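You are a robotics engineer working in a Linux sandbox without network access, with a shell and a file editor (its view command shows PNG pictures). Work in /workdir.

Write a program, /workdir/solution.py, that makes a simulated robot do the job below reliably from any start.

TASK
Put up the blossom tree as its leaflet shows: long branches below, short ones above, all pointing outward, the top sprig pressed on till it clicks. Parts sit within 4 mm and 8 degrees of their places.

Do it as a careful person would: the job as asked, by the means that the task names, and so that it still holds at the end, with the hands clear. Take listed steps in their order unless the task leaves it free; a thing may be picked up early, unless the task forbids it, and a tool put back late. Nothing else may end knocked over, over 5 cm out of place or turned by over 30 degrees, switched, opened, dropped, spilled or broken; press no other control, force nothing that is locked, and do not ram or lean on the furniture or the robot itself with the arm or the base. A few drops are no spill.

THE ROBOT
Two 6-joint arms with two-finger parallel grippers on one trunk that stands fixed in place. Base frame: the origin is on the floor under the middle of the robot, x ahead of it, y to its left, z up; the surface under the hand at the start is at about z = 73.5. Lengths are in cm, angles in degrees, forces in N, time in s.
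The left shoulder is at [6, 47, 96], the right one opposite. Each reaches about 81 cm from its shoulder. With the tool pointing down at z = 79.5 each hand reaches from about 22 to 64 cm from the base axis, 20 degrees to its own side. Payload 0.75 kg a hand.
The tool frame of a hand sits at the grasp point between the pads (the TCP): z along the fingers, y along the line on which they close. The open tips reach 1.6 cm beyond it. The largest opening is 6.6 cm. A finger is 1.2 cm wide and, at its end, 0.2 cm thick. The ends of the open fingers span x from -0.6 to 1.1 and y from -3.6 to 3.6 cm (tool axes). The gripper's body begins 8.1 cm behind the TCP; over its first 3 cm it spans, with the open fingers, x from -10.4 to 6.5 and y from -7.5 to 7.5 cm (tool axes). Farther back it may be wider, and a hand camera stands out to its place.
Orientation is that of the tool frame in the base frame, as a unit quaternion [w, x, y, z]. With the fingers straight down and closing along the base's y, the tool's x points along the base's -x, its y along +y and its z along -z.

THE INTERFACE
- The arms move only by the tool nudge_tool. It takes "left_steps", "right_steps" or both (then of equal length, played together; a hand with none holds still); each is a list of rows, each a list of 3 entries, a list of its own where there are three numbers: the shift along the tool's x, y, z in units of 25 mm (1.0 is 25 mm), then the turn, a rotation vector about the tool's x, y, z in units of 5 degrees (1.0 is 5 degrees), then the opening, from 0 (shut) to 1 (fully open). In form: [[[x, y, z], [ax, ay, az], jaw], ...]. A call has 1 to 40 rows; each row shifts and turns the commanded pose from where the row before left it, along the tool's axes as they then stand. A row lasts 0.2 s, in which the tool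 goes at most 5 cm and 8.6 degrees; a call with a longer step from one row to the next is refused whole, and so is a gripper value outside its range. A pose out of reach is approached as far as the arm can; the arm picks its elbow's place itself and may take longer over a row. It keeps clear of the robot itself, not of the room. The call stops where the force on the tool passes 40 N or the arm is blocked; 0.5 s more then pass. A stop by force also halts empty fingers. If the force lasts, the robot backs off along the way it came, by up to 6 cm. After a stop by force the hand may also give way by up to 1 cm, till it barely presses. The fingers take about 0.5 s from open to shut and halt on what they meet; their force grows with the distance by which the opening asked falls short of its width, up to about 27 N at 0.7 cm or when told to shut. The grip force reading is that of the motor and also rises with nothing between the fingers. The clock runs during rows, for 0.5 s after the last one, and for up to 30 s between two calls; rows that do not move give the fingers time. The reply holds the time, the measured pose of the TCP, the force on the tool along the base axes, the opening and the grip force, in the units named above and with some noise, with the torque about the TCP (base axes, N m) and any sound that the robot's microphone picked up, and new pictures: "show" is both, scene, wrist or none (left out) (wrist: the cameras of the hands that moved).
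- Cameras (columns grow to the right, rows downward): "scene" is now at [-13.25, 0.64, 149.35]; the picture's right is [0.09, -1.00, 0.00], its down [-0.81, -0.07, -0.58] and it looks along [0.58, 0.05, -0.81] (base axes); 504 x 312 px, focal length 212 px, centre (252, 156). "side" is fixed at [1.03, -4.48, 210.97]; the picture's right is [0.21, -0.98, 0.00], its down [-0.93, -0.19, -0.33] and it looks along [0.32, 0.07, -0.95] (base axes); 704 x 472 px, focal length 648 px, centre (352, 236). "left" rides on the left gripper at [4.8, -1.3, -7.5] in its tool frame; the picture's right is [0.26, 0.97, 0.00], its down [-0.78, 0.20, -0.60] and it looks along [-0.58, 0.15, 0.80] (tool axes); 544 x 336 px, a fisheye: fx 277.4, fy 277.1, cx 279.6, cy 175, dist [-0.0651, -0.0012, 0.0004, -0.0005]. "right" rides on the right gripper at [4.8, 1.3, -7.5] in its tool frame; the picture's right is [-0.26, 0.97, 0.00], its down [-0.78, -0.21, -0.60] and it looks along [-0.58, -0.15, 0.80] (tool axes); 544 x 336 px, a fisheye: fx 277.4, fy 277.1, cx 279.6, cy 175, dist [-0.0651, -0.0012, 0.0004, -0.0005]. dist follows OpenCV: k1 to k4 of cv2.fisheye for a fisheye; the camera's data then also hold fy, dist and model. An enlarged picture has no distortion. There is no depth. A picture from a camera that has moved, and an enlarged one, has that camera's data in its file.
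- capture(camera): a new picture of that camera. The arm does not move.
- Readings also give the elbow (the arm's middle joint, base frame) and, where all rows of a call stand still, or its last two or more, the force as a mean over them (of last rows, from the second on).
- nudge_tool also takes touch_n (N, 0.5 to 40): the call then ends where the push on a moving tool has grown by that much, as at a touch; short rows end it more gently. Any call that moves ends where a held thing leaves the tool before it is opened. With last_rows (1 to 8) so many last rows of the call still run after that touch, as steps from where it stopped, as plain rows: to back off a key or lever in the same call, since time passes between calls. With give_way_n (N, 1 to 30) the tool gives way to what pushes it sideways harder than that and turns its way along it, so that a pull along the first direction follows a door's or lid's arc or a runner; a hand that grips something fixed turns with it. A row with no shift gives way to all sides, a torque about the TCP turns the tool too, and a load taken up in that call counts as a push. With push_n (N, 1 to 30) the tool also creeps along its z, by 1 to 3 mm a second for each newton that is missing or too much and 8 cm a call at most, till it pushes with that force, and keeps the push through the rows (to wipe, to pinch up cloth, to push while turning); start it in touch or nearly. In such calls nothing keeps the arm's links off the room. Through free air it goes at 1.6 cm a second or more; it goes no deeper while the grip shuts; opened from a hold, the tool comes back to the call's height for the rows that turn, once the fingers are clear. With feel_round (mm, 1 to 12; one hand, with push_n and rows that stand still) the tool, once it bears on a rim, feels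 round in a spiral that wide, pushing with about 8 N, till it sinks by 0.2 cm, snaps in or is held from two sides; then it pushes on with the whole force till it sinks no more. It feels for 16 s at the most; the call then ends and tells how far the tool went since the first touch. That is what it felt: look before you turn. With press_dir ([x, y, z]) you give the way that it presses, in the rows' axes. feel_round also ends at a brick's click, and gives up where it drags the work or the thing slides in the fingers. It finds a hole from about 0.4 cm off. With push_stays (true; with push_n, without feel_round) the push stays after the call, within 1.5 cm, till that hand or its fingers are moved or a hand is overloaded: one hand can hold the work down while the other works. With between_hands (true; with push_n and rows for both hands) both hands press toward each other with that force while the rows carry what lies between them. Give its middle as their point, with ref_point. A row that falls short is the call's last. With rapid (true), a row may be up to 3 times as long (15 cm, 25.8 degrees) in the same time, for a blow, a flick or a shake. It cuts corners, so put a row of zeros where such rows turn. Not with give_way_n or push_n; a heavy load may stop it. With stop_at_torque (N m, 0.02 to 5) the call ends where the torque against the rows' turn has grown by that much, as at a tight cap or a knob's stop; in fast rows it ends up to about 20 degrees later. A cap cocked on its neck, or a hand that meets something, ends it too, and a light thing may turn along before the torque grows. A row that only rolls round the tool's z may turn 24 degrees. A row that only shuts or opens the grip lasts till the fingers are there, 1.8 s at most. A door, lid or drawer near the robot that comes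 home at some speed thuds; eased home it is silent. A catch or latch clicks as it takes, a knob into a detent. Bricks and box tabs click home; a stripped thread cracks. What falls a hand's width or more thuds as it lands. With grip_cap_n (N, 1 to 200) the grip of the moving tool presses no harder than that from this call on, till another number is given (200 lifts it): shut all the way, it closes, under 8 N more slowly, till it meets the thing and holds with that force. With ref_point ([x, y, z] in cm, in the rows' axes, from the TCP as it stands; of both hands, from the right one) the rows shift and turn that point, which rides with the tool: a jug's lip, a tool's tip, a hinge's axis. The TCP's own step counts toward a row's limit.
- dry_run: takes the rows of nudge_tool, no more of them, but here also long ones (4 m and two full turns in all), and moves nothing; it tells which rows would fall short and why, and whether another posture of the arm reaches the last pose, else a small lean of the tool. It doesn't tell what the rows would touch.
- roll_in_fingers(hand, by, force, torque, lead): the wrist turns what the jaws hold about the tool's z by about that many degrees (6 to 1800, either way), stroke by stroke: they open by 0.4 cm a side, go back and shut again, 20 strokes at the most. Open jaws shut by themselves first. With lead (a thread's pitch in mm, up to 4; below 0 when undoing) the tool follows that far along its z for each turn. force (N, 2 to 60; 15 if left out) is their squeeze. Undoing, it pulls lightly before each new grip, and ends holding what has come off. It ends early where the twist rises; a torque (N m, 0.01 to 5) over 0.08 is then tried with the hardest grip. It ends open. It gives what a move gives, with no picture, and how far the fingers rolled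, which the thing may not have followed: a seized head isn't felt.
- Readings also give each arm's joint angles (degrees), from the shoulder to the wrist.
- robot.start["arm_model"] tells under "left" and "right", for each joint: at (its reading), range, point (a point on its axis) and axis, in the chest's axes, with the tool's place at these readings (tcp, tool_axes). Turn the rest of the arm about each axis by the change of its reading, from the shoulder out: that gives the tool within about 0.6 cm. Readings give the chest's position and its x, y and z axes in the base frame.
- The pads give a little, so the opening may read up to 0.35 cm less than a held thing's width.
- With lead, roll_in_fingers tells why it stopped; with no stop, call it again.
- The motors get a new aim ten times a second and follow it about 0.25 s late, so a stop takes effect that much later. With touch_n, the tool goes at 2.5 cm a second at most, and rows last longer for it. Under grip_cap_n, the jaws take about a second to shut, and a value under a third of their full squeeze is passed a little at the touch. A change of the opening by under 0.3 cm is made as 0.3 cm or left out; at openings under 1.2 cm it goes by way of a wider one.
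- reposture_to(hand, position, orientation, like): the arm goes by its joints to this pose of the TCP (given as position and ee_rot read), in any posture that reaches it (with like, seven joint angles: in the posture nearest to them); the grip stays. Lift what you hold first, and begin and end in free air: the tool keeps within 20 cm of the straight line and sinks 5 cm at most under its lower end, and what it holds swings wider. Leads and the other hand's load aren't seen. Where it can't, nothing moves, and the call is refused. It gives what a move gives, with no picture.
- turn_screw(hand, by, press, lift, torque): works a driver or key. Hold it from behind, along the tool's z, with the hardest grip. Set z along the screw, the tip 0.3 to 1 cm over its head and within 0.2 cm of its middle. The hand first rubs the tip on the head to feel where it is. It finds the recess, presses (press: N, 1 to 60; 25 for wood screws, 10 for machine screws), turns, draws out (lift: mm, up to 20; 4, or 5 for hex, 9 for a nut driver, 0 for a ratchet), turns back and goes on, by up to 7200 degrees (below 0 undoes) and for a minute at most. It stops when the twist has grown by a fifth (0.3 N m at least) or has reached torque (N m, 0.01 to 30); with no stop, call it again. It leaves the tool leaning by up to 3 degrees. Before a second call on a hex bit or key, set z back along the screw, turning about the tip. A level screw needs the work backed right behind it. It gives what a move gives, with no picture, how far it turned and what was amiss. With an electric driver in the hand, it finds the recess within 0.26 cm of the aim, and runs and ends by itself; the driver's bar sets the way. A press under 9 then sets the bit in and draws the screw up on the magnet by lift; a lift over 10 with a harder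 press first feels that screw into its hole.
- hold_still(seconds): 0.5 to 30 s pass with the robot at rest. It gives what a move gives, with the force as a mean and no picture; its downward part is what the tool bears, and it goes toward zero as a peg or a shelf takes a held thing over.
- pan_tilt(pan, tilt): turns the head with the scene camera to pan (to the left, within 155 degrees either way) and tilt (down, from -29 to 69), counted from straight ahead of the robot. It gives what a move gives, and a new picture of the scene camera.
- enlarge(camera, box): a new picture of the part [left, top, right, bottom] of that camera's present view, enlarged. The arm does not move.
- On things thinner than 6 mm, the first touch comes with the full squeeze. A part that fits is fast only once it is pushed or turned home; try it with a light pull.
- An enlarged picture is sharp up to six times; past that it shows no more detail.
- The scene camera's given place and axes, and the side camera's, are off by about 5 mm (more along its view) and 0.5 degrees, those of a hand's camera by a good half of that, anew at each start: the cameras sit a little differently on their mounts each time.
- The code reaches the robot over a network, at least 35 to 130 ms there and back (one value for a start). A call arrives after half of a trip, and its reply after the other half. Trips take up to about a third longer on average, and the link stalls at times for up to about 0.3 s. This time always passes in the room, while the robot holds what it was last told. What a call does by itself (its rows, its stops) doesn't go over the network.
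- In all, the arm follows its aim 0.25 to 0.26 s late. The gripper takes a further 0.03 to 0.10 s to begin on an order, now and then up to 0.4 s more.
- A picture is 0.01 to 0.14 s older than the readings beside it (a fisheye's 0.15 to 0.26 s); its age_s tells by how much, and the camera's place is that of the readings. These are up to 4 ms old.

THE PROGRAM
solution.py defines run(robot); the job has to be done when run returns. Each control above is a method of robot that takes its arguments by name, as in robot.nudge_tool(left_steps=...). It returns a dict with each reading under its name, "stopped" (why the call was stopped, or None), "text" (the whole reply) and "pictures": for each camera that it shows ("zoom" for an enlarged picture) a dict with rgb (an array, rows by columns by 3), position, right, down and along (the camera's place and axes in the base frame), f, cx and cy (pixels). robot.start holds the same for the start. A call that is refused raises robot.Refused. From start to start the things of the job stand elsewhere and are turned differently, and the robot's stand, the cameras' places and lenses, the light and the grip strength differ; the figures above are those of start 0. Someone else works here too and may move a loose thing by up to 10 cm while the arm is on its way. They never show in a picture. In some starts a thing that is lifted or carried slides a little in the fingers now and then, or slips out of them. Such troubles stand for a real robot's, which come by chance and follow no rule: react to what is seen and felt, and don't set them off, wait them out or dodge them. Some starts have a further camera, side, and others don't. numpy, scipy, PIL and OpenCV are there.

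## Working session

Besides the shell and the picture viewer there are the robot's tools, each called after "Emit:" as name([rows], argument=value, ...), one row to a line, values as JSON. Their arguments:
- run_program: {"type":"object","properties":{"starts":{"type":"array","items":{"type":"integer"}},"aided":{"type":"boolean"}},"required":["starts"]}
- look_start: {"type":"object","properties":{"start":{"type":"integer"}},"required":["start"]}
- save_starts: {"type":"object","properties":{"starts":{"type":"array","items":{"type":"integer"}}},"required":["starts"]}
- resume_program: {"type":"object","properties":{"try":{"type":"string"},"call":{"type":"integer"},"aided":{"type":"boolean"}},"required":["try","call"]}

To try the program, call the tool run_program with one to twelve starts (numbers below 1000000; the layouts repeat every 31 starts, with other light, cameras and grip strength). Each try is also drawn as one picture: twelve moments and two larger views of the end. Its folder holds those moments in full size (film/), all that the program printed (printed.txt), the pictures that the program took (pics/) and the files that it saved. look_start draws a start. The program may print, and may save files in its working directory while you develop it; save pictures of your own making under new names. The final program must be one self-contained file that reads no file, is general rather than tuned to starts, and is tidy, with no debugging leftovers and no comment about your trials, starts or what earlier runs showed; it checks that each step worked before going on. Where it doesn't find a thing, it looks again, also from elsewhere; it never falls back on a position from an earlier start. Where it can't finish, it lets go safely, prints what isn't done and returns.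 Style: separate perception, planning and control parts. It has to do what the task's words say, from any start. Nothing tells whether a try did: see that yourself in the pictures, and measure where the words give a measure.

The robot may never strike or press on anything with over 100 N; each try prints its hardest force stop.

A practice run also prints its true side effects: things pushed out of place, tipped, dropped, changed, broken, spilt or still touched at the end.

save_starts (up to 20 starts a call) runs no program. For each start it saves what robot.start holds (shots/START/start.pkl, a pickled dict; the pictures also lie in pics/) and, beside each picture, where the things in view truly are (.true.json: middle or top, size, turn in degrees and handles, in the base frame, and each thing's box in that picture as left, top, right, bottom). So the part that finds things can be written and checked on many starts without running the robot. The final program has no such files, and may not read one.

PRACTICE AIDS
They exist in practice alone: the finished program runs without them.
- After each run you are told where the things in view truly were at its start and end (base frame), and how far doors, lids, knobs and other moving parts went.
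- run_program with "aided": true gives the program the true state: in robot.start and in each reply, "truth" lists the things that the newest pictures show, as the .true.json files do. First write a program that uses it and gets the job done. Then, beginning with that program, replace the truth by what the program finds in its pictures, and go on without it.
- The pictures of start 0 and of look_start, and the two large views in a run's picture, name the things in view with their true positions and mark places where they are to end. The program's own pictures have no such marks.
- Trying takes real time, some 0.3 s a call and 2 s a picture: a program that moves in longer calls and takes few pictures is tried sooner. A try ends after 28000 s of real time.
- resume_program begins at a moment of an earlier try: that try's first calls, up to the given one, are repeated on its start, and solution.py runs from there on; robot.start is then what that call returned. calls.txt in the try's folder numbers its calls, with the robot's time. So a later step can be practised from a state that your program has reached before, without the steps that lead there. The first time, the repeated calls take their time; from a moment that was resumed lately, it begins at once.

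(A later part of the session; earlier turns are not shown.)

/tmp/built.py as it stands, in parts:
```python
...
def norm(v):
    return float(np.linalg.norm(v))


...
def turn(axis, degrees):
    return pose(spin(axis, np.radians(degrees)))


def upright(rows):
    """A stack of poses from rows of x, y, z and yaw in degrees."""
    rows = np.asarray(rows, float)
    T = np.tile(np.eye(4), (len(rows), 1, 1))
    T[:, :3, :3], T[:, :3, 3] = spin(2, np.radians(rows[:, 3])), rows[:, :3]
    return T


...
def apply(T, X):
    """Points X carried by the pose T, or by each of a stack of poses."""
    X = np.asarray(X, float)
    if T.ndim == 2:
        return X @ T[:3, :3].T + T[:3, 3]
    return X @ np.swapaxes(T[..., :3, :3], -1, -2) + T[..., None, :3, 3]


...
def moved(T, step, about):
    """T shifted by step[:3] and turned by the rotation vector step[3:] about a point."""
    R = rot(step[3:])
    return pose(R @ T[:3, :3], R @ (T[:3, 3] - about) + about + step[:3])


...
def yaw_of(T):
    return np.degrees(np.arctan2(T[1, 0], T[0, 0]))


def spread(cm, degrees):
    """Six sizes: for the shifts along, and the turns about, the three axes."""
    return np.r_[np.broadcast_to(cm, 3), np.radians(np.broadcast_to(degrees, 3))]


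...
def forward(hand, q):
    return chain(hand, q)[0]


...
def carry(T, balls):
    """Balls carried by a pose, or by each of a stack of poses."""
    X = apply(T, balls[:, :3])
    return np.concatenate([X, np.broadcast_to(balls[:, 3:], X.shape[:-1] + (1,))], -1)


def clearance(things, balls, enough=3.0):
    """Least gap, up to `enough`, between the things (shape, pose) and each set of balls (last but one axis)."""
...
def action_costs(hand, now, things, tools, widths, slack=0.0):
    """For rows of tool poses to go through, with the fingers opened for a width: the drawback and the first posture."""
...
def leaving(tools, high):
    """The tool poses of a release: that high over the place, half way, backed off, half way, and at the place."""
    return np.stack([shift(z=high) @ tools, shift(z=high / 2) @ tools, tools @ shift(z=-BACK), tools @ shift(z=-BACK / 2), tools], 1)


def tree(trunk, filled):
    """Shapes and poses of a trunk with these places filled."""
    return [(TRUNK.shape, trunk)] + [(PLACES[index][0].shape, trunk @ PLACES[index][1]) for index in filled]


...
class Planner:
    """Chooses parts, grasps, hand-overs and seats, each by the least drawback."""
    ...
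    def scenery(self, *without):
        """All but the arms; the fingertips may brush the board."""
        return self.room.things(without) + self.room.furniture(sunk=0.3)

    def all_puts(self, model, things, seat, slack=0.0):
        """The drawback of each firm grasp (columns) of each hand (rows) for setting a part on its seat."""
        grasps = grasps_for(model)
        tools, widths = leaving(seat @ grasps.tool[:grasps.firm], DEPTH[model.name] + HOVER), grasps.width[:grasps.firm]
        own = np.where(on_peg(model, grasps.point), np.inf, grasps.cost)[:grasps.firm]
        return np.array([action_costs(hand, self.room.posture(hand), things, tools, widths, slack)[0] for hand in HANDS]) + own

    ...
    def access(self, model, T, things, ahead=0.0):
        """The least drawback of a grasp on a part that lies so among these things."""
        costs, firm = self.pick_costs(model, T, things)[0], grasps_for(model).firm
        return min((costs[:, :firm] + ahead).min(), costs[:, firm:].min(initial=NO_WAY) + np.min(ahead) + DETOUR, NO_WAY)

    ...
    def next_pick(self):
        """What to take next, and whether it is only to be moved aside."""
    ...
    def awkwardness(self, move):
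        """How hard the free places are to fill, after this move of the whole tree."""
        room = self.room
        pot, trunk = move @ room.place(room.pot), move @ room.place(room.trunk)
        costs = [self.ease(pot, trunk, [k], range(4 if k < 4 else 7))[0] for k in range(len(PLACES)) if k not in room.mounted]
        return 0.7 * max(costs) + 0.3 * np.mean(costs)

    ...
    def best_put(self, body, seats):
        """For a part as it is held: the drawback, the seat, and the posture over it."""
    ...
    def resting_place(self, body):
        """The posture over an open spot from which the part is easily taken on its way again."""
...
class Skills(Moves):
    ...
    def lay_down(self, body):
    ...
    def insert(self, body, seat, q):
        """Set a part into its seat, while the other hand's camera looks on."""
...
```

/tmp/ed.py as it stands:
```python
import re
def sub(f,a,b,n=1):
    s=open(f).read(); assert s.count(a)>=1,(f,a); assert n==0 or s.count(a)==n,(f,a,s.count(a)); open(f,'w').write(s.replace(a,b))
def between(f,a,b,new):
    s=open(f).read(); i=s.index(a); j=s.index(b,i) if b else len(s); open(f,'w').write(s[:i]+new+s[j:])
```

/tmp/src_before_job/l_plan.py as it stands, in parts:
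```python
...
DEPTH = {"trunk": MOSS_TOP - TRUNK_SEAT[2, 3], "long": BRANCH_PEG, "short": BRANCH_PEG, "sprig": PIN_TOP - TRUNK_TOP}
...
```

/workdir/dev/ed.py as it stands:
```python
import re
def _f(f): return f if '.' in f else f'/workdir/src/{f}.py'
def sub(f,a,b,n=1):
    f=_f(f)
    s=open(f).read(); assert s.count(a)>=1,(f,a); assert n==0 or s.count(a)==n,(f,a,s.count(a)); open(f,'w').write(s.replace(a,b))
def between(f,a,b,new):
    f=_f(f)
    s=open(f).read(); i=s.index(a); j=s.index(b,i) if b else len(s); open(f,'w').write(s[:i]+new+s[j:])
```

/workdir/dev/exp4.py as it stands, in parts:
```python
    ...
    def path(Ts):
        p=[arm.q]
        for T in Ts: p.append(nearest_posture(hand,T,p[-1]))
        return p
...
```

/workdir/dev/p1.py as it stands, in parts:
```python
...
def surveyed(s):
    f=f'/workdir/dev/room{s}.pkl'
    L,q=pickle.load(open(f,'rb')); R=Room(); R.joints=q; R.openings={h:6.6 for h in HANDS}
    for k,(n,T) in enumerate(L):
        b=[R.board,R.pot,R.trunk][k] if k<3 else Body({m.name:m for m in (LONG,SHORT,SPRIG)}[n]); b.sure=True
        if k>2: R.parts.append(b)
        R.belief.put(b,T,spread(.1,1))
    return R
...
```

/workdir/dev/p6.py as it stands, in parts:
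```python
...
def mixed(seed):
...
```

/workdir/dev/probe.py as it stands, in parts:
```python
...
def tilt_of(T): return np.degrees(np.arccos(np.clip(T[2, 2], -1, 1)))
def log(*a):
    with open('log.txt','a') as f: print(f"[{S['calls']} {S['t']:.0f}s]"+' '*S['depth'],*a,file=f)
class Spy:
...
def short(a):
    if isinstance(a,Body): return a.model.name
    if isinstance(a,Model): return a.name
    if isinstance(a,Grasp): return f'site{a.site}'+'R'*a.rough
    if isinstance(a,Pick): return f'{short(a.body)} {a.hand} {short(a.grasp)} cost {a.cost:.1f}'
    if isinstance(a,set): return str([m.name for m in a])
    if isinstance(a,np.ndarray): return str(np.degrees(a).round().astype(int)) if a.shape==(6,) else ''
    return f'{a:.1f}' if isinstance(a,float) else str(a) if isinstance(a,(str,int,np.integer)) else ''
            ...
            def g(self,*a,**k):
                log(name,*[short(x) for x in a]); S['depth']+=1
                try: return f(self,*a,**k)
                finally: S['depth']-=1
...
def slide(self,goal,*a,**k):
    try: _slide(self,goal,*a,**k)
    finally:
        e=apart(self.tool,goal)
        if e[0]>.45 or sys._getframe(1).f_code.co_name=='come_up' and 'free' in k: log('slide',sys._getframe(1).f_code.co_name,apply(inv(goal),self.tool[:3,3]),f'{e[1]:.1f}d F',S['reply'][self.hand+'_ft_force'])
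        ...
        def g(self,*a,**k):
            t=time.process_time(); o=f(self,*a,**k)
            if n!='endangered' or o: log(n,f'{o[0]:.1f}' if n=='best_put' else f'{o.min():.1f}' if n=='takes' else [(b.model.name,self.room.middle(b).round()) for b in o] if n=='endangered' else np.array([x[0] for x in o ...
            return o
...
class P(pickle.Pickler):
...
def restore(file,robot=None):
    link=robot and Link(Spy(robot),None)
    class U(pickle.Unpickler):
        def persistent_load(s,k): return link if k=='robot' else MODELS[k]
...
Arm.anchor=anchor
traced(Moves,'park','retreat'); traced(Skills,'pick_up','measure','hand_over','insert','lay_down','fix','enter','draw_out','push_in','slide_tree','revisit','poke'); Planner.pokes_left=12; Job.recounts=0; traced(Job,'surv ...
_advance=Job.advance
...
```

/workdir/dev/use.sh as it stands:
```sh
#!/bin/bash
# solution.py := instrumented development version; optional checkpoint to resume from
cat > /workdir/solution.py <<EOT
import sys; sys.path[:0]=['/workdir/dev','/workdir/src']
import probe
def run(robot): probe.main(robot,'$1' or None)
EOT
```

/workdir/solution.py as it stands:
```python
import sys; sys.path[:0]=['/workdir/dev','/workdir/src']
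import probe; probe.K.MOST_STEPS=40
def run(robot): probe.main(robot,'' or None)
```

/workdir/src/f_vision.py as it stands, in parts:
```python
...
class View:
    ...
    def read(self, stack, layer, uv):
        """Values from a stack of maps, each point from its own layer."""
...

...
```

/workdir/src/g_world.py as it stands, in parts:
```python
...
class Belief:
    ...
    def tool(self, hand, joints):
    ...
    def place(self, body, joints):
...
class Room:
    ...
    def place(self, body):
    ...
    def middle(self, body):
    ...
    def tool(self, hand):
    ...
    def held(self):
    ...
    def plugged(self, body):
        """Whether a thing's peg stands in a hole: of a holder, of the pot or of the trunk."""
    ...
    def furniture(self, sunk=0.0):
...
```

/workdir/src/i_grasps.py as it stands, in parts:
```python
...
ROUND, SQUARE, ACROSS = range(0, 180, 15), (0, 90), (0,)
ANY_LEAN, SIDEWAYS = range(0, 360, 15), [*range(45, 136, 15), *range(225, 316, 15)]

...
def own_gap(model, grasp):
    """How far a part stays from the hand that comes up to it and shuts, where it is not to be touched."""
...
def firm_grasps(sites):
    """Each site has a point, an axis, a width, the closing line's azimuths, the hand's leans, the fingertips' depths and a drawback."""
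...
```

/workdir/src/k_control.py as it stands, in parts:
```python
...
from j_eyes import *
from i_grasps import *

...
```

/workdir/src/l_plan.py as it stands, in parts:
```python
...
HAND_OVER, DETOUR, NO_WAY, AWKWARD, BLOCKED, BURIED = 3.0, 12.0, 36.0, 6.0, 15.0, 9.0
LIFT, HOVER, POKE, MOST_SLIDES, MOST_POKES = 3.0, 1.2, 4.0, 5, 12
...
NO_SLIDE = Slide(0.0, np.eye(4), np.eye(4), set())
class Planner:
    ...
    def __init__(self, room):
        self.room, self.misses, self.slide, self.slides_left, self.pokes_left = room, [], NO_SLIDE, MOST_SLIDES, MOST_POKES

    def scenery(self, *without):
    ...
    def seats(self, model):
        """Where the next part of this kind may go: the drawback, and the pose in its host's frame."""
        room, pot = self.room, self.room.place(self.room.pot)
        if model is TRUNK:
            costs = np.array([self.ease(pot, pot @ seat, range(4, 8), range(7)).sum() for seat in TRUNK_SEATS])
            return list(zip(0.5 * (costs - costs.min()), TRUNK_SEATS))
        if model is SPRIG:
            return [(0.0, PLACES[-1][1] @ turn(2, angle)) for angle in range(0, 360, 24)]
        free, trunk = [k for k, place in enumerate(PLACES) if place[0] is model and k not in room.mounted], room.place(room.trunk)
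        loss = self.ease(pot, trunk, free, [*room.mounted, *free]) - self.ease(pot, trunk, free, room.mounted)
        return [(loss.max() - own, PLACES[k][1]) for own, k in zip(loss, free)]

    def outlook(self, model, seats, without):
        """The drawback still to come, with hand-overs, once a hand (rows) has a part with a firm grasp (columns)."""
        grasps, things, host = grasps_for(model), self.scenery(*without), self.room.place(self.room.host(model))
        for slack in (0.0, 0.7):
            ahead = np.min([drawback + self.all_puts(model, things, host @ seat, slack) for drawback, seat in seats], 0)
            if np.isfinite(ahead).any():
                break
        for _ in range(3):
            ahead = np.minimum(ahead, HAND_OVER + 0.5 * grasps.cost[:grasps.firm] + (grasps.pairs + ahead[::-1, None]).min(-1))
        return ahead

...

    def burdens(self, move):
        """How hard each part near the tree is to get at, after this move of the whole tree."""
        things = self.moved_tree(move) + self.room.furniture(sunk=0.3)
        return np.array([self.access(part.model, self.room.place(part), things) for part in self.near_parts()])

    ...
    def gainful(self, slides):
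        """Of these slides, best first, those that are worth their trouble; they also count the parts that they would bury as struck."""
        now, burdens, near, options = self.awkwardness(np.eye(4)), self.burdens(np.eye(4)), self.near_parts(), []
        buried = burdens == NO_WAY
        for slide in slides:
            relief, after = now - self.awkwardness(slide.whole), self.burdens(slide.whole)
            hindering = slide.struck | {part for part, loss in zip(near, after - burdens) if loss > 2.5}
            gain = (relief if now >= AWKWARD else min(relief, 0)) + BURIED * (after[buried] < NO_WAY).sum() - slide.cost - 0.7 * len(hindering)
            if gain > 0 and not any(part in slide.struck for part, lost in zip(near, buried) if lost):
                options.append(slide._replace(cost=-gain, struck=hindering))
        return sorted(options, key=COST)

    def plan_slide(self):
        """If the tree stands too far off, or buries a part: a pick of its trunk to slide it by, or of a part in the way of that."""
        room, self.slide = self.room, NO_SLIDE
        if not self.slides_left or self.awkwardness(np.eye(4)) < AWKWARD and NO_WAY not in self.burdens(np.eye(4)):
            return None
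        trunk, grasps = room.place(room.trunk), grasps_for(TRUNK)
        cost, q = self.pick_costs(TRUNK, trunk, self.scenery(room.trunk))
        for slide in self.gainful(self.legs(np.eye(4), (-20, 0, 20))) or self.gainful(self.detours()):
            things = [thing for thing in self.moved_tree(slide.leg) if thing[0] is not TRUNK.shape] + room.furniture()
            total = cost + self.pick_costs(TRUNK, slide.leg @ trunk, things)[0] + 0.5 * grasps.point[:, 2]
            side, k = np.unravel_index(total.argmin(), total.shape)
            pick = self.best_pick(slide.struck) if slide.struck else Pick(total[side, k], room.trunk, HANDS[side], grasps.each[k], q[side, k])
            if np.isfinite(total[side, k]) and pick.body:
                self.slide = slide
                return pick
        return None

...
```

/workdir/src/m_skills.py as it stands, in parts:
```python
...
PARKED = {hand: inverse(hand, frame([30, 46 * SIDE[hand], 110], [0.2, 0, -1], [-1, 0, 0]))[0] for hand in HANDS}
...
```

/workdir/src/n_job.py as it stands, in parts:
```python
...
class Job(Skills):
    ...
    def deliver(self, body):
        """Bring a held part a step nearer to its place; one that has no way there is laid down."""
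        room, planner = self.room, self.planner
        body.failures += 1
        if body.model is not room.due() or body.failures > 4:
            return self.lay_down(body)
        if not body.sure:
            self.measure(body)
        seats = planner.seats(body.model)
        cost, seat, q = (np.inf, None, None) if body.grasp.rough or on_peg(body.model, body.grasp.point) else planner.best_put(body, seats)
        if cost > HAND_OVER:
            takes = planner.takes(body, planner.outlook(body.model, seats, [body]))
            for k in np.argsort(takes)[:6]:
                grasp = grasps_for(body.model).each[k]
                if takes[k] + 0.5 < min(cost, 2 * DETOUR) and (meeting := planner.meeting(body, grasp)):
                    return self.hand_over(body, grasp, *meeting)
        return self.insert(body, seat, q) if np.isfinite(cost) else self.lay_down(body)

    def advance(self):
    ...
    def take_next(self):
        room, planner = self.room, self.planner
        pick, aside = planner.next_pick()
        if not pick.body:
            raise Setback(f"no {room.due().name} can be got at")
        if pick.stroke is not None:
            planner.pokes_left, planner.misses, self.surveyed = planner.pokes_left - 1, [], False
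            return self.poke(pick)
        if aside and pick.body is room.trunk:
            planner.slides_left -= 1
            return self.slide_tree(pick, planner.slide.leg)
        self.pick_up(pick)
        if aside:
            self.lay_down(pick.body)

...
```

```bash
cd /workdir; cat > dev/q.py <<'EOF'
from p1 import *
import probe,glob,re,time,collections
from m_skills import PARKED
probe.log=lambda *a:None
J=probe.restore('runs/041_start22/ck/438.pkl'); R=J.room; P=J.planner
for lean in (235,233,230):
    for depth in (.85,.55):
        gs=list(firm_grasps([([0,0,1.45],UP,CAP_WIDTH,range(0,180,15),[lean],(depth,),0.0)]))
        z=np.array([g.tool[:3,2] for g in gs])
        print(lean,depth,' '.join(f'{np.degrees(np.arctan2(-zz[1],-zz[0])):.0f}:{own_gap(SPRIG,g):.2f}' for g,zz in zip(gs,z)), np.degrees(np.arcsin(-z[0,2])).round())
ang=np.arange(0,360,5)
for lean in (120,125,128):
  gs=[g.tool@turn(2,a) for g in firm_grasps([([0,0,1.45],UP,CAP_WIDTH,[90],[lean],(.85,.55),0.0)]) for a in (0,180)]
  rng=np.random.default_rng(1); rows=[]
  for i in range(80):
    pot=upright([[rng.uniform(46,57),rng.uniform(-12,8),BOARD_TOP,rng.uniform(0,360)]])[0]; tr=pot@TRUNK_SEATS[0]
    things=[(POT.shape,pot)]+R.furniture()+tree(tr,range(7))
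    tools=np.array([tr@PLACES[-1][1]@turn(2,a)@g for a in ang for g in gs])
    r=[]
    for slack in (0,.7):
        for h in HANDS:
            c=action_costs(h,PARKED[h],things,leaving(tools,DEPTH['sprig']+HOVER),np.full(len(tools),CAP_WIDTH),slack)[0].reshape(len(ang),-1).min(1)
            r.append(np.isfinite(c).sum()*5)
    rows.append(r)
  rows=np.array(rows); print(lean,'none',(rows==0).mean(0),'under 24',(rows<24).mean(0),'median',np.median(rows,0),'both none',(rows[:,:2]==0).all(1).mean(),(rows[:,2:]==0).all(1).mean())
EOF
dev/py dev/q.py
```

```text
235 0.85 1:0.51 16:0.38 31:0.05 46:-0.04 61:0.03 76:0.33 91:0.49 106:0.28 121:0.11 136:0.06 151:0.19 166:0.48 35.0
235 0.55 1:0.50 16:0.37 31:0.07 46:0.02 61:0.15 76:0.38 91:0.50 106:0.30 121:0.18 136:0.15 151:0.25 166:0.50 35.0
233 0.85 1:0.51 16:0.34 31:-0.01 46:-0.13 61:-0.07 76:0.21 91:0.41 106:0.19 121:0.02 136:-0.03 151:0.13 166:0.43 37.0
233 0.55 1:0.50 16:0.31 31:-0.01 46:-0.07 61:0.04 76:0.28 91:0.46 106:0.21 121:0.10 136:0.05 151:0.17 166:0.45 37.0
230 0.85 1:0.50 16:0.29 31:-0.10 46:-0.24 61:-0.23 76:0.04 91:0.29 106:0.03 121:-0.12 136:-0.07 151:0.04 166:0.37 40.0
230 0.55 1:0.50 16:0.25 31:-0.00 46:-0.20 61:-0.13 76:0.14 91:0.31 106:0.08 121:-0.02 136:-0.02 151:0.06 166:0.38 40.0
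120 none [0.16 0.14 0.05 0.  ] under 24 [0.72 0.79 0.54 0.61] median [ 7.5  5.  20.  20. ] both none 0.0 0.0
125 none [0.05 0.04 0.03 0.  ] under 24 [0.49 0.47 0.36 0.33] median [25. 25. 25. 25.] both none 0.0 0.0
128 none [0.07 0.03 0.05 0.  ] under 24 [0.47 0.33 0.25 0.14] median [30. 30. 35. 40.] both none 0.0 0.0
```

```bash
cd /workdir; cat > /tmp/e.py <<'EOF'
import sys; sys.path.insert(0,'/workdir/dev')
from ed import *
sub('i_grasps','ANY_LEAN, SIDEWAYS = range(0, 360, 15), [*range(45, 136, 15), *range(225, 316, 15)]','ANY_LEAN, SIDEWAYS = range(0, 360, 15), [side * lean for side in (1, -1) for lean in (45, 60, 75, 90, 105, 120, 126)]')
sub('l_plan','for angle in range(0, 360, 24)]','for angle in range(0, 360, 5)]')
sub('l_plan','''        for slack in (0.0, 0.7):
            ahead = np.min([drawback + self.all_puts(model, things, host @ seat, slack) for drawback, seat in seats], 0)
            if np.isfinite(ahead).any():
                break
''','''        ahead = np.min([drawback + risk + self.all_puts(model, things, host @ seat, slack)
                        for drawback, seat in seats for slack, risk in ((0.0, 0.0), (0.7, AWKWARD))], 0)
''')
sub('l_plan','''        self.room, self.misses, self.slide, self.slides_left, self.pokes_left = room, [], NO_SLIDE, MOST_SLIDES, MOST_POKES
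''','''        self.room, self.misses, self.dead_ends = room, [], 0
        self.slide, self.slides_left, self.pokes_left = NO_SLIDE, MOST_SLIDES, MOST_POKES
''')
sub('l_plan','''    def burdens(self, move):''','''    def hardship(self):
        """The same as the tree stands; it counts as blocked once parts keep being laid down for want of a way to their seats."""
        return BLOCKED if self.dead_ends > 3 else self.awkwardness(np.eye(4))

    def burdens(self, move):''')
sub('l_plan','now, burdens, near, options = self.awkwardness(np.eye(4)), self.burdens','now, burdens, near, options = self.hardship(), self.burdens')
sub('l_plan','if not self.slides_left or self.awkwardness(np.eye(4)) < AWKWARD and','if not self.slides_left or self.hardship() < AWKWARD and')
sub('n_job','''        return self.insert(body, seat, q) if np.isfinite(cost) else self.lay_down(body)
''','''        planner.dead_ends = 0 if np.isfinite(cost) else planner.dead_ends + 1
        return self.lay_down(body) if planner.dead_ends else self.insert(body, seat, q)
''')
sub('n_job','            planner.slides_left -= 1\n','            planner.slides_left, planner.dead_ends = planner.slides_left - 1, 0\n')
EOF
dev/py /tmp/e.py; python3 - <<'EOF'
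s=open('/workdir/dev/probe.py').read()
s=s.replace("Planner.pokes_left=12;","Planner.pokes_left=12; Planner.dead_ends=0;")
open('/workdir/dev/probe.py','w').write(s)
EOF
cat > dev/p11.py <<'EOF'
# Monte Carlo of the sprig stage, with a sprig that settles as it really lies
from p1 import *
import probe,time,collections
probe.log=lambda *a:None
rng=np.random.default_rng(int(sys.argv[1]))
J=probe.restore('runs/041_start22/ck/438.pkl'); lie=J.room.place(J.room.parts[0]); h0=J.room.middle(J.room.parts[0])[2]
def settled(xy,axis,flip):
    T=lie@turn(2,180*flip+rng.normal(0,6)); T=turn(2,np.degrees(np.arctan2(axis[1],axis[0])-np.arctan2(T[1,2],T[0,2])))@T
    T[:3,3]+=np.r_[xy,h0]-apply(T,SPRIG.shape.middle); return T
for i in range(int(sys.argv[2])):
    J=probe.restore('runs/041_start22/ck/438.pkl'); R=J.room; P=J.planner; b=R.parts[0]
    pot=upright([[rng.uniform(46,57),rng.uniform(-10,8),BOARD_TOP,rng.uniform(0,360)]])[0]
    if i==0: pot=R.place(R.trunk)@turn(2,270)@inv(TRUNK_SEATS[0])
    R.belief.value[R.pot]=pot; R.belief.value[R.trunk]=pot@TRUNK_SEATS[0]
    while True:
        T=settled(apply(R.place(R.board),[rng.uniform(-26,6),rng.uniform(-25,25),0])[:2],rng.normal(size=2),rng.integers(2))
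        if clearance(R.things([b])+R.furniture()[2:],carry(T,SPRIG.shape.balls))>1 and norm((T[:3,3]-pot[:3,3])[:2])>16: break
    R.belief.value[b]=T; txt=f'{i} pot {pot[:2,3].round()} sprig {R.middle(b)[:2].round()}'; t=time.time()
    for step in range(12):
        pick,aside=P.next_pick()
        if not pick.body: txt+=' NO PICK'; break
        if pick.stroke is not None: R.belief.value[b]=pick.end; txt+=' poke'; continue
        if pick.body is R.trunk:
            for x in (R.pot,R.trunk): R.belief.value[x]=P.slide.leg@R.place(x)
            P.slides_left-=1; P.dead_ends=0; txt+=' slide'; continue
        b.hand,b.grasp=pick.hand,pick.grasp; R.belief.value[b]=inv(b.grasp.tool)@moved(np.eye(4),rng.normal(size=6)*spread(.08,2),b.grasp.point)
        txt+=f' | {pick.hand[0]} {pick.cost:.0f} el {np.degrees(np.arcsin(-pick.grasp.tool[2,2])):.0f}'
        cost=np.inf if aside else P.best_put(b,P.seats(SPRIG))[0]
        if np.isfinite(cost): txt+=f' put {cost:.1f}'; break
        P.dead_ends+=not aside
        q=P.resting_place(b); T=forward(b.hand,q)@R.belief.value[b]; b.hand=None
        R.belief.value[b]=settled(apply(T,SPRIG.shape.middle)[:2],T[:2,2],int(T[2,1]<0)); txt+=f' lay {R.middle(b)[:2].round()}'
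    else: txt+=' STUCK'
    print(txt,f'{time.time()-t:.0f}s',flush=True)
EOF
(dev/py dev/p11.py 1 30 > /tmp/a1.txt 2>&1 &  dev/py dev/p11.py 2 30 > /tmp/a2.txt 2>&1; wait); cat /tmp/a1.txt /tmp/a2.txt
```

```text
0 pot [48.  3.] sprig [ 56. -16.] | r 24 el -30 lay [ 37. -23.] | r 2 el 36 put 1.7 16s
1 pot [48.  2.] sprig [ 63. -16.] | r 24 el -30 lay [ 38. -22.] | r 3 el 30 put 2.0 17s
2 pot [48. -3.] sprig [45. 20.] | l 2 el 36 put 0.9 5s
3 pot [54.  3.] sprig [ 38. -10.] | r 1 el 36 put 0.3 5s
4 pot [54. -1.] sprig [44. 25.] | l 5 el 36 put 2.2 5s
5 pot [50.  2.] sprig [41. 26.] | l 2 el 36 put 0.6 5s
6 pot [51. -8.] sprig [55.  7.] | l 24 el -30 lay [39. 24.] | l 3 el 36 put 1.9 15s
7 pot [48.  3.] sprig [ 36. -21.] | r 1 el 30 put 0.5 5s
8 pot [ 56. -10.] sprig [45. 11.] | l 24 el -0 lay [34. -7.] | r 3 el 15 put 0.8 12s
9 pot [50. -4.] sprig [ 37. -23.] | r 2 el 36 put 1.1 5s
10 pot [52. -1.] sprig [50. 25.] | l 24 el -15 lay [31. 24.] | l 1 el 36 put 0.7 15s
11 pot [46. -3.] sprig [ 53. -21.] | r 2 el 15 put 0.8 6s
12 pot [55.  5.] sprig [ 52. -22.] | r 1 el 30 put 0.2 5s
13 pot [49. -1.] sprig [54. 25.] | l 1 el 36 put 0.7 5s
14 pot [47. -3.] sprig [ 57. -22.] | r 24 el -15 lay [ 37. -23.] | r 2 el 36 put 0.7 16s
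15 pot [49. -5.] sprig [61. 25.] | l 1 el 30 put 0.4 5s
16 pot [52. -6.] sprig [47. 23.] | l 6 el 36 put 5.8 5s
17 pot [54.  5.] sprig [40. 26.] | l 1 el 36 put 0.2 4s
18 pot [46.  4.] sprig [38. -9.] | r 24 el -30 lay [ 62. -18.] | r 3 el 15 put 0.9 18s
19 pot [52. -3.] sprig [58. 23.] | l 5 el 36 put 1.8 5s
20 pot [54.  6.] sprig [ 63. -19.] | r 24 el -45 lay [ 46. -21.] | r 1 el 30 put 0.6 14s
21 pot [56. -2.] sprig [62. 22.] | l 25 el -15 lay [37. 24.] | l 3 el 36 put 0.6 13s
22 pot [55. -2.] sprig [35. 23.] | l 4 el 30 put 1.2 4s
23 pot [52. -9.] sprig [62.  1.] | l 33 el -0 lay [39. 23.] | l 1 el 30 put 0.4 15s
24 pot [53.  2.] sprig [55. 23.] | l 1 el 30 put 0.5 5s
25 pot [55.  6.] sprig [ 57. -11.] poke | r 25 el -45 lay [ 41. -22.] | r 11 el 30 lay [ 39. -10.] | l 6 el 30 put 1.5 24s
26 pot [50. -7.] sprig [48. 23.] | l 3 el 15 put 1.7 5s
27 pot [55. -9.] sprig [58.  7.] | l 26 el -15 lay [33. 24.] | l 3 el 36 put 2.0 13s
28 pot [51.  1.] sprig [40. 24.] | l 3 el 36 put 1.3 5s
29 pot [52.  0.] sprig [63. 22.] | l 2 el 36 put 1.1 5s
0 pot [48.  3.] sprig [47. 25.] | l 2 el 36 put 0.3 5s
1 pot [46.  5.] sprig [33. 25.] | l 2 el 30 put 0.9 5s
2 pot [49.  1.] sprig [60. 25.] | l 4 el 30 put 7.7 5s
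3 pot [56.  4.] sprig [44. 25.] | l 1 el 30 put 0.4 5s
4 pot [53. -6.] sprig [39.  8.] | l 25 el -30 lay [36. 25.] | l 2 el 36 put 1.9 15s
5 pot [49. -2.] sprig [52. 24.] | l 3 el 36 put 0.6 5s
6 pot [47.  5.] sprig [ 40. -20.] | r 1 el 36 put 0.5 5s
7 pot [48. -1.] sprig [ 64. -11.] | r 3 el 36 put 0.2 5s
8 pot [53. -1.] sprig [38. 23.] | l 2 el 36 put 0.4 5s
9 pot [51. -5.] sprig [ 39. -23.] | r 2 el 36 put 0.4 5s
10 pot [56. -5.] sprig [47.  9.] | l 24 el -45 lay [37. 25.] | l 1 el 30 put 0.4 15s
11 pot [47. -2.] sprig [56. 10.] slide | l 1 el 30 put 0.8 7s
12 pot [56. -3.] sprig [36. -9.] | l 1 el 30 put 0.6 5s
13 pot [49.  6.] sprig [59. 23.] | l 24 el -30 lay [39. 24.] | l 2 el 36 put 0.4 16s
14 pot [49. -7.] sprig [55.  8.] | l 24 el -45 lay [37. 23.] | l 2 el 36 put 1.3 15s
15 pot [49. -1.] sprig [57. 27.] | l 2 el 36 put 1.0 5s
16 pot [53.  5.] sprig [ 58. -21.] | r 8 el 30 put 1.7 5s
17 pot [56.  1.] sprig [51. 23.] | l 1 el 30 put 0.6 4s
18 pot [52. -8.] sprig [38. 23.] | l 1 el 30 put 0.3 5s
19 pot [49.  4.] sprig [36. 24.] | l 3 el 30 put 1.2 7s
20 pot [54.  3.] sprig [ 39. -18.] | r 3 el 36 put 1.5 5s
21 pot [49.  4.] sprig [51. 24.] | l 1 el 30 put 0.3 5s
22 pot [51.  4.] sprig [44. 22.] | l 24 el -30 lay [43. 26.] | l 2 el 30 put 1.8 15s
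23 pot [56. -0.] sprig [ 59. -18.] | r 25 el -30 lay [ 46. -20.] | r 2 el 36 put 0.6 13s
24 pot [ 49. -10.] sprig [41.  6.] | l 25 el -15 lay [37. 23.] | l 10 el 30 put 7.1 15s
25 pot [54.  1.] sprig [ 57. -19.] | r 25 el -15 lay [ 48. -22.] | r 1 el 30 put 0.8 14s
26 pot [47. -5.] sprig [ 60. -17.] | r 25 el -45 lay [ 37. -21.] | r 3 el 36 put 0.5 14s
27 pot [54.  2.] sprig [59. 24.] | l 24 el -30 lay [39. 24.] | l 2 el 36 put 2.7 14s
28 pot [50. -4.] sprig [ 50. -21.] | r 24 el -15 lay [ 35. -21.] | r 2 el 36 put 0.7 15s
29 pot [54. -3.] sprig [36. 10.] | l 1 el 36 put 0.5 4s
```

```bash
cd /workdir; cat > dev/q.py <<'EOF'
from p1 import *
import probe,glob,re,time
probe.log=lambda *a:None
for d in ['041_start22','039_start167','039_start170','039_start172','039_start195']:
  for kind in ('long','short','sprig'):
    ns=re.findall(r'\[(\d+) \d+s\] ---- step '+kind,open(f'runs/{d}/log.txt').read())
    for n in ns:
        J=probe.restore(f'runs/{d}/ck/{n}.pkl'); R=J.room; P=J.planner
        if not R.held() and all(p.sure for p in R.parts): break
    P.dead_ends=4; t=time.time(); pick,aside=P.next_pick(); p=R.middle(R.pot)
    print(d,kind,probe.short(pick),aside,(apply(P.slide.whole,p)-p)[:2],round(yaw_of(P.slide.whole)),f'{time.time()-t:.0f}s',flush=True)
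EOF
dev/py dev/q.py > /tmp/a1.txt 2>&1 & cat dev/p6.py | head -40; dev/py dev/p6.py 1 2 3 4 5 6 2>&1 | cut -c1-150 | tail -75; wait; cat /tmp/a1.txt
```

```text
# planner walks on layouts mixed from the recorded ones
import sys,os,glob,re
from p1 import *
import probe
probe.log=lambda *a:None
def pool():
    f='/workdir/dev/pool.pkl'
    if os.path.exists(f): return pickle.load(open(f,'rb'))
    out=[]
    for run in sorted(glob.glob('/workdir/runs/02[156]_start*')):
        n=int(re.search(r'^\[(\d+) \S+ +pick_up',open(run+'/log.txt').read(),re.M)[1]); n=max(k for k in (int(x[:-4]) for x in os.listdir(run+'/ck')) if k<=n)
        R=probe.restore(f'{run}/ck/{n}.pkl').room; B=inv(R.place(R.board))
        out.append((R.place(R.board),[(b.model.name,B@R.place(b)) for b in [R.pot,R.trunk]+R.parts]))
    pickle.dump(out,open(f,'wb')); return out
def mixed(seed):
    rng=np.random.default_rng(seed); L=pool(); every=[x for _,l in L for x in l]; R=Room()
    R.joints={h:probe.PARKED[h].copy() for h in HANDS}; R.openings={h:6.6 for h in HANDS}
    B=upright([[rng.uniform(55,62),rng.uniform(-10,4),BOARD_TOP,rng.uniform(-3,3)]])[0]; R.belief.put(R.board,B,spread(.1,1))
    for name in ['pot','trunk']+['long']*4+['short']*3+['sprig']:
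        m=probe.MODELS[name]; own=[T for n,T in every if n==name]
        while True:
            T=own[rng.integers(len(own))]; held=name!='pot' and tilt_of(T)<8 and clearance([(BLOCKS,np.eye(4))],np.r_[apply(T,TIPS[name]),0][None])<0
            if not held: T=moved(T,np.r_[rng.normal(size=2)*(1.5 if name in('pot','trunk') else 3),0,0,0,rng.uniform(-np.pi,np.pi)],apply(T,m.shape.middle))
            balls=carry(B@T,m.shape.balls)
            if not held and name!='pot':
                T=shift(z=-R.floor_gap(m,(B@T)[None])[0])@T; balls=carry(B@T,m.shape.balls)
            if clearance(R.things()+([] if held else R.furniture()[2:]),balls)>0.1: break
        b={'pot':R.pot,'trunk':R.trunk}.get(name) or Body(m); b.sure=True
        if name not in('pot','trunk'): R.parts.append(b)
        R.belief.put(b,B@T,spread(.1,1))
    return R
if __name__=='__main__':
    if len(sys.argv)==1:
        for B,l in pool(): print(B[:2,3].round(),l[0][1][:2,3].round(),round(yaw_of(l[0][1]))%90,len(l),end=' | ')
    for s in map(int,sys.argv[1:]):
        R=mixed(s); print('seed',s,'board',R.place(R.board)[:2,3].round(),'pot',R.middle(R.pot)[:2].round(),flush=True); walk(R); print('end',s,R.due() and R.due().name,flush=True)
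seed 1 board [59.  3.] pot [50.  3.]
  trunk [34.  4.] tilt 0 pick l0 0.5  (4s) put 0.3 awk 2.0 5s
  long [34. 24.] tilt 2 pick l0 1.4  (5s) put 0.6 6s
  long [50. 23.] tilt 3 pick l2 1.7  (2s) put 0.6 2s
  long [29. 31.] tilt 59 pick l0 5.3  (2s) > r3 put 0.3 2s
  long [60. 23.] tilt 2 pick l0 10.0  (1s) > r1 > l2 put 0.4 2s
  short [ 32. -26.] tilt 37 pick r2 2.2  (3s) put 0.4 3s
  short [ 39. -18.] tilt 128 pick r1 5.2  (1s) > l2 put 0.5 2s
  short [ 51. -16.] tilt 28 pick r0 8.4  (1s) > l1 > r2 put 0.7 1s
  sprig [ 45. -24.] tilt 105 pick r0 1.1  (6s) put 0.7 6s
end 1 None
seed 2 board [57. -6.] pot [50. -4.]
  trunk [ 39. -10.] tilt 0 pick r0 0.5  (2s) put 0.3 awk 1.8 2s
  long [51. 20.] tilt 8 pick l2 1.5  (2s) put 0.3 3s
  long [44.  9.] tilt 3 pick l2 1.5  (2s) put 0.3 2s
  long [62. 29.] tilt 55 pick l0 5.0  (1s) > r3 put 0.4 2s
  long [34. 32.] tilt 53 pick l1 8.1  (1s) > r2 put 0.7 1s
  short [ 36. -27.] tilt 127 pick r1 4.5  (1s) > l0 put 1.0 2s
  short [ 48. -34.] tilt 131 pick r1 5.1  (1s) > l2 put 0.3 1s
  short [ 60. -19.] tilt 128 pick r1 9.6  (0s) > l0 > r2 put 0.4 1s
  sprig [ 65. -25.] tilt 92 pick r0 9.3  (5s) put 2.0 5s
end 2 None
seed 3 board [56. -7.] pot [45. -9.]
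  trunk [32. -7.] tilt 0 pick r0 0.5  (2s) put 0.3 awk 1.2 3s
  sprig [ 62. -15.] tilt 94 pick r0 24.6 aside (2s) lay [ 45. -30.  76.] tilt 95 2s
  long [48. 13.] tilt 3 pick l0 1.8  (3s) put 1.0 3s
  long [53. 16.] tilt 135 pick l3 2.4  (2s) put 0.5 3s
  long [29. 12.] tilt 1 pick r2 3.6  (2s) put 0.3 2s
  long [40. 16.] tilt 52 pick l0 4.8  (1s) > r3 put 0.3 2s
  short [ 32. -31.] tilt 35 pick r0 0.6  (1s) put 0.4 2s
  short [ 46. -40.] tilt 132 pick r1 5.1  (1s) > l2 put 0.4 1s
  short [ 55. -35.] tilt 136 pick r1 6.2  (0s) > l2 put 1.0 1s
  sprig [ 45. -30.] tilt 95 pick r0 1.3  (5s) put 0.7 6s
end 3 None
seed 4 board [62. -3.] pot [55.  2.]
  sprig [ 51. -15.] tilt 92 pick r0 1.4 aside (2s) lay [ 37. -26.  76.] tilt 90 3s
  trunk [ 43. -10.] tilt 0 pick r0 0.6  (2s) put 0.3 awk 11.9 2s
  slide right site 5 4.8 by [-6.93 -4.  ] -20 11.9->1.7 15s
  long [44. 16.] tilt 3 pick l0 1.3  (20s) put 0.5 21s
  long [53. 17.] tilt 4 pick l2 2.9  (17s) put 0.3 17s
  long [35. 16.] tilt 2 pick l2 5.5  (15s) put 0.8 15s
  no pick long
  none long
  short [ 42. -35.] tilt 133 pick r1 5.1  (1s) > l0 put 1.6 2s
  short [ 57. -28.] tilt 124 pick r1 5.2  (1s) > l2 put 0.5 2s
  short [ 65. -22.] tilt 125 pick r1 5.8  (0s) > l2 put 1.0 1s
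  sprig [ 37. -26.] tilt 90 pick r0 1.7  (6s) put 0.8 6s
end 4 None
seed 5 board [61.  1.] pot [57.  4.]
  trunk [39. -4.] tilt 0 pick l0 0.6  (1s) put 0.3 awk 11.5 2s
  slide left site 3 4.8 by [-4.4  0. ] 20 11.5->2.0 15s
  long [53. 21.] tilt 5 pick l0 1.0  (3s) put 0.7 3s
  long [27. 15.] tilt 57 pick l3 2.1  (2s) put 0.3 2s
  long [62. 26.] tilt 55 pick l2 8.3  (2s) put 1.2 2s
  long [62. 21.] tilt 2 pick l2 10.6  (1s) > r1 > l0 put 0.5 2s
  short [ 53. -20.] tilt 52 pick r2 2.5  (1s) put 0.6 2s
  short [ 38. -28.] tilt 133 pick r1 4.7  (1s) > l0 put 1.0 1s
  short [ 45. -22.] tilt 127 pick r1 5.8  (1s) > l2 put 0.3 1s
  sprig [31. -9.] tilt 92 pick r0 1.8  (5s) put 1.1 5s
end 5 None
seed 6 board [59. -5.] pot [51. -2.]
  trunk [35. -5.] tilt 0 pick r0 0.6  (2s) put 0.3 awk 3.4 3s
  long [45. 24.] tilt 52 pick l2 1.8  (3s) put 0.7 4s
  long [54. 15.] tilt 3 pick l2 1.5  (3s) put 0.3 3s
  long [45. 13.] tilt 13 pick l2 1.5  (2s) put 0.3 2s
  long [31. 13.] tilt 9 pick l0 5.2  (2s) > r3 put 0.3 2s
  short [ 52. -29.] tilt 28 pick r2 2.3  (2s) put 0.3 2s
  short [ 30. -13.] tilt 38 pick r0 1.6  (1s) put 1.1 1s
  short [ 46. -26.] tilt 127 pick r1 5.3  (0s) > l2 put 0.6 1s
  sprig [ 58. -25.] tilt 92 pick r0 24.5  (5s) lay [ 44. -28.  76.] tilt 93 14s
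  sprig [ 44. -28.] tilt 93 pick r0 1.9  (4s) put 1.1 4s
end 6 None
041_start22 long trunk left site5 cost 4.4 True [-2.2   3.81] 0 17s
041_start22 short trunk left site0 cost 7.5 True [-2.2   3.81] 0 8s
041_start22 sprig trunk left site0 cost 18.3 True [-2.2   3.81] 0 1s
039_start167 long trunk right site3 cost 4.4 True [-3.81 -2.2 ] 0 18s
039_start167 short trunk right site0 cost 7.4 True [-3.81 -2.2 ] 20 8s
039_start167 sprig sprig right site0 cost 25.0 False [0. 0.] 0 8s
039_start170 long trunk left site3 cost 4.4 True [-6.93 -4.  ] 0 22s
039_start170 short trunk right site0 cost 7.4 True [-2.2  -3.81] 0 5s
039_start170 sprig trunk right site0 cost 18.5 True [-2.2   3.81] 0 1s
039_start172 long trunk left site3 cost 4.4 True [-3.81 -2.2 ] 20 20s
039_start172 short trunk right site0 cost 7.4 True [-3.81 -2.2 ] 20 11s
039_start172 sprig trunk right site0 cost 20.2 True [-2.2   3.81] 0 2s
039_start195 long trunk left site3 cost 4.4 True [-4.4  0. ] 0 23s
039_start195 short trunk left site0 cost 7.5 True [-8.  0.] 0 7s
039_start195 sprig trunk left site0 cost 24.3 True [-3.81 -2.2 ] -20 2s
```

```bash
cd /workdir; cat > dev/q.py <<'EOF'
from p6 import *
R=mixed(4); P=Planner(R)
for b in R.parts:
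    if b.model is LONG:
        T=R.place(b); print(R.middle(b).round(1),'knob',T[:3,3].round(1),'tilt',round(tilt_of(T)),'plugged',R.plugged(b),[round(norm(T[:3,3]-s)) for s in SHOULDER.values()],P.access(LONG,T,P.scenery(b)),P.access(LONG,T,R.furniture(.3)), apply(inv(R.place(R.board)),T[:3,3]).round(1))
print(R.middle(R.pot))
EOF
dev/py dev/q.py
```

```text
[44.1 16.1 78.9] knob [44.3 10.8 76.7] tilt 3 plugged True [56, 72] 0.40117049765484664 0.40117049765484664 [-16.6  14.5   2.3]
[34.6 15.6 78.7] knob [34.9 10.3 76.6] tilt 2 plugged True [51, 67] 0.4301661964613842 0.4301661964613842 [-26.   14.5   2.2]
[53.2 16.6 78.8] knob [53.3 11.3 76.8] tilt 4 plugged True [62, 77] 0.46517870625555263 0.46517870625555263 [-7.6 14.5  2.4]
[66.6  0.8 76.2] knob [65.2 -4.7 76.1] tilt 54 plugged False [81, 75] 36.0 36.0 [ 3.5 -2.   1.7]
[54.85  2.14 77.1 ]
```

```bash
cd /workdir; cp -r src backup/src_v10; dev/use.sh
```

```text
(no output)
```

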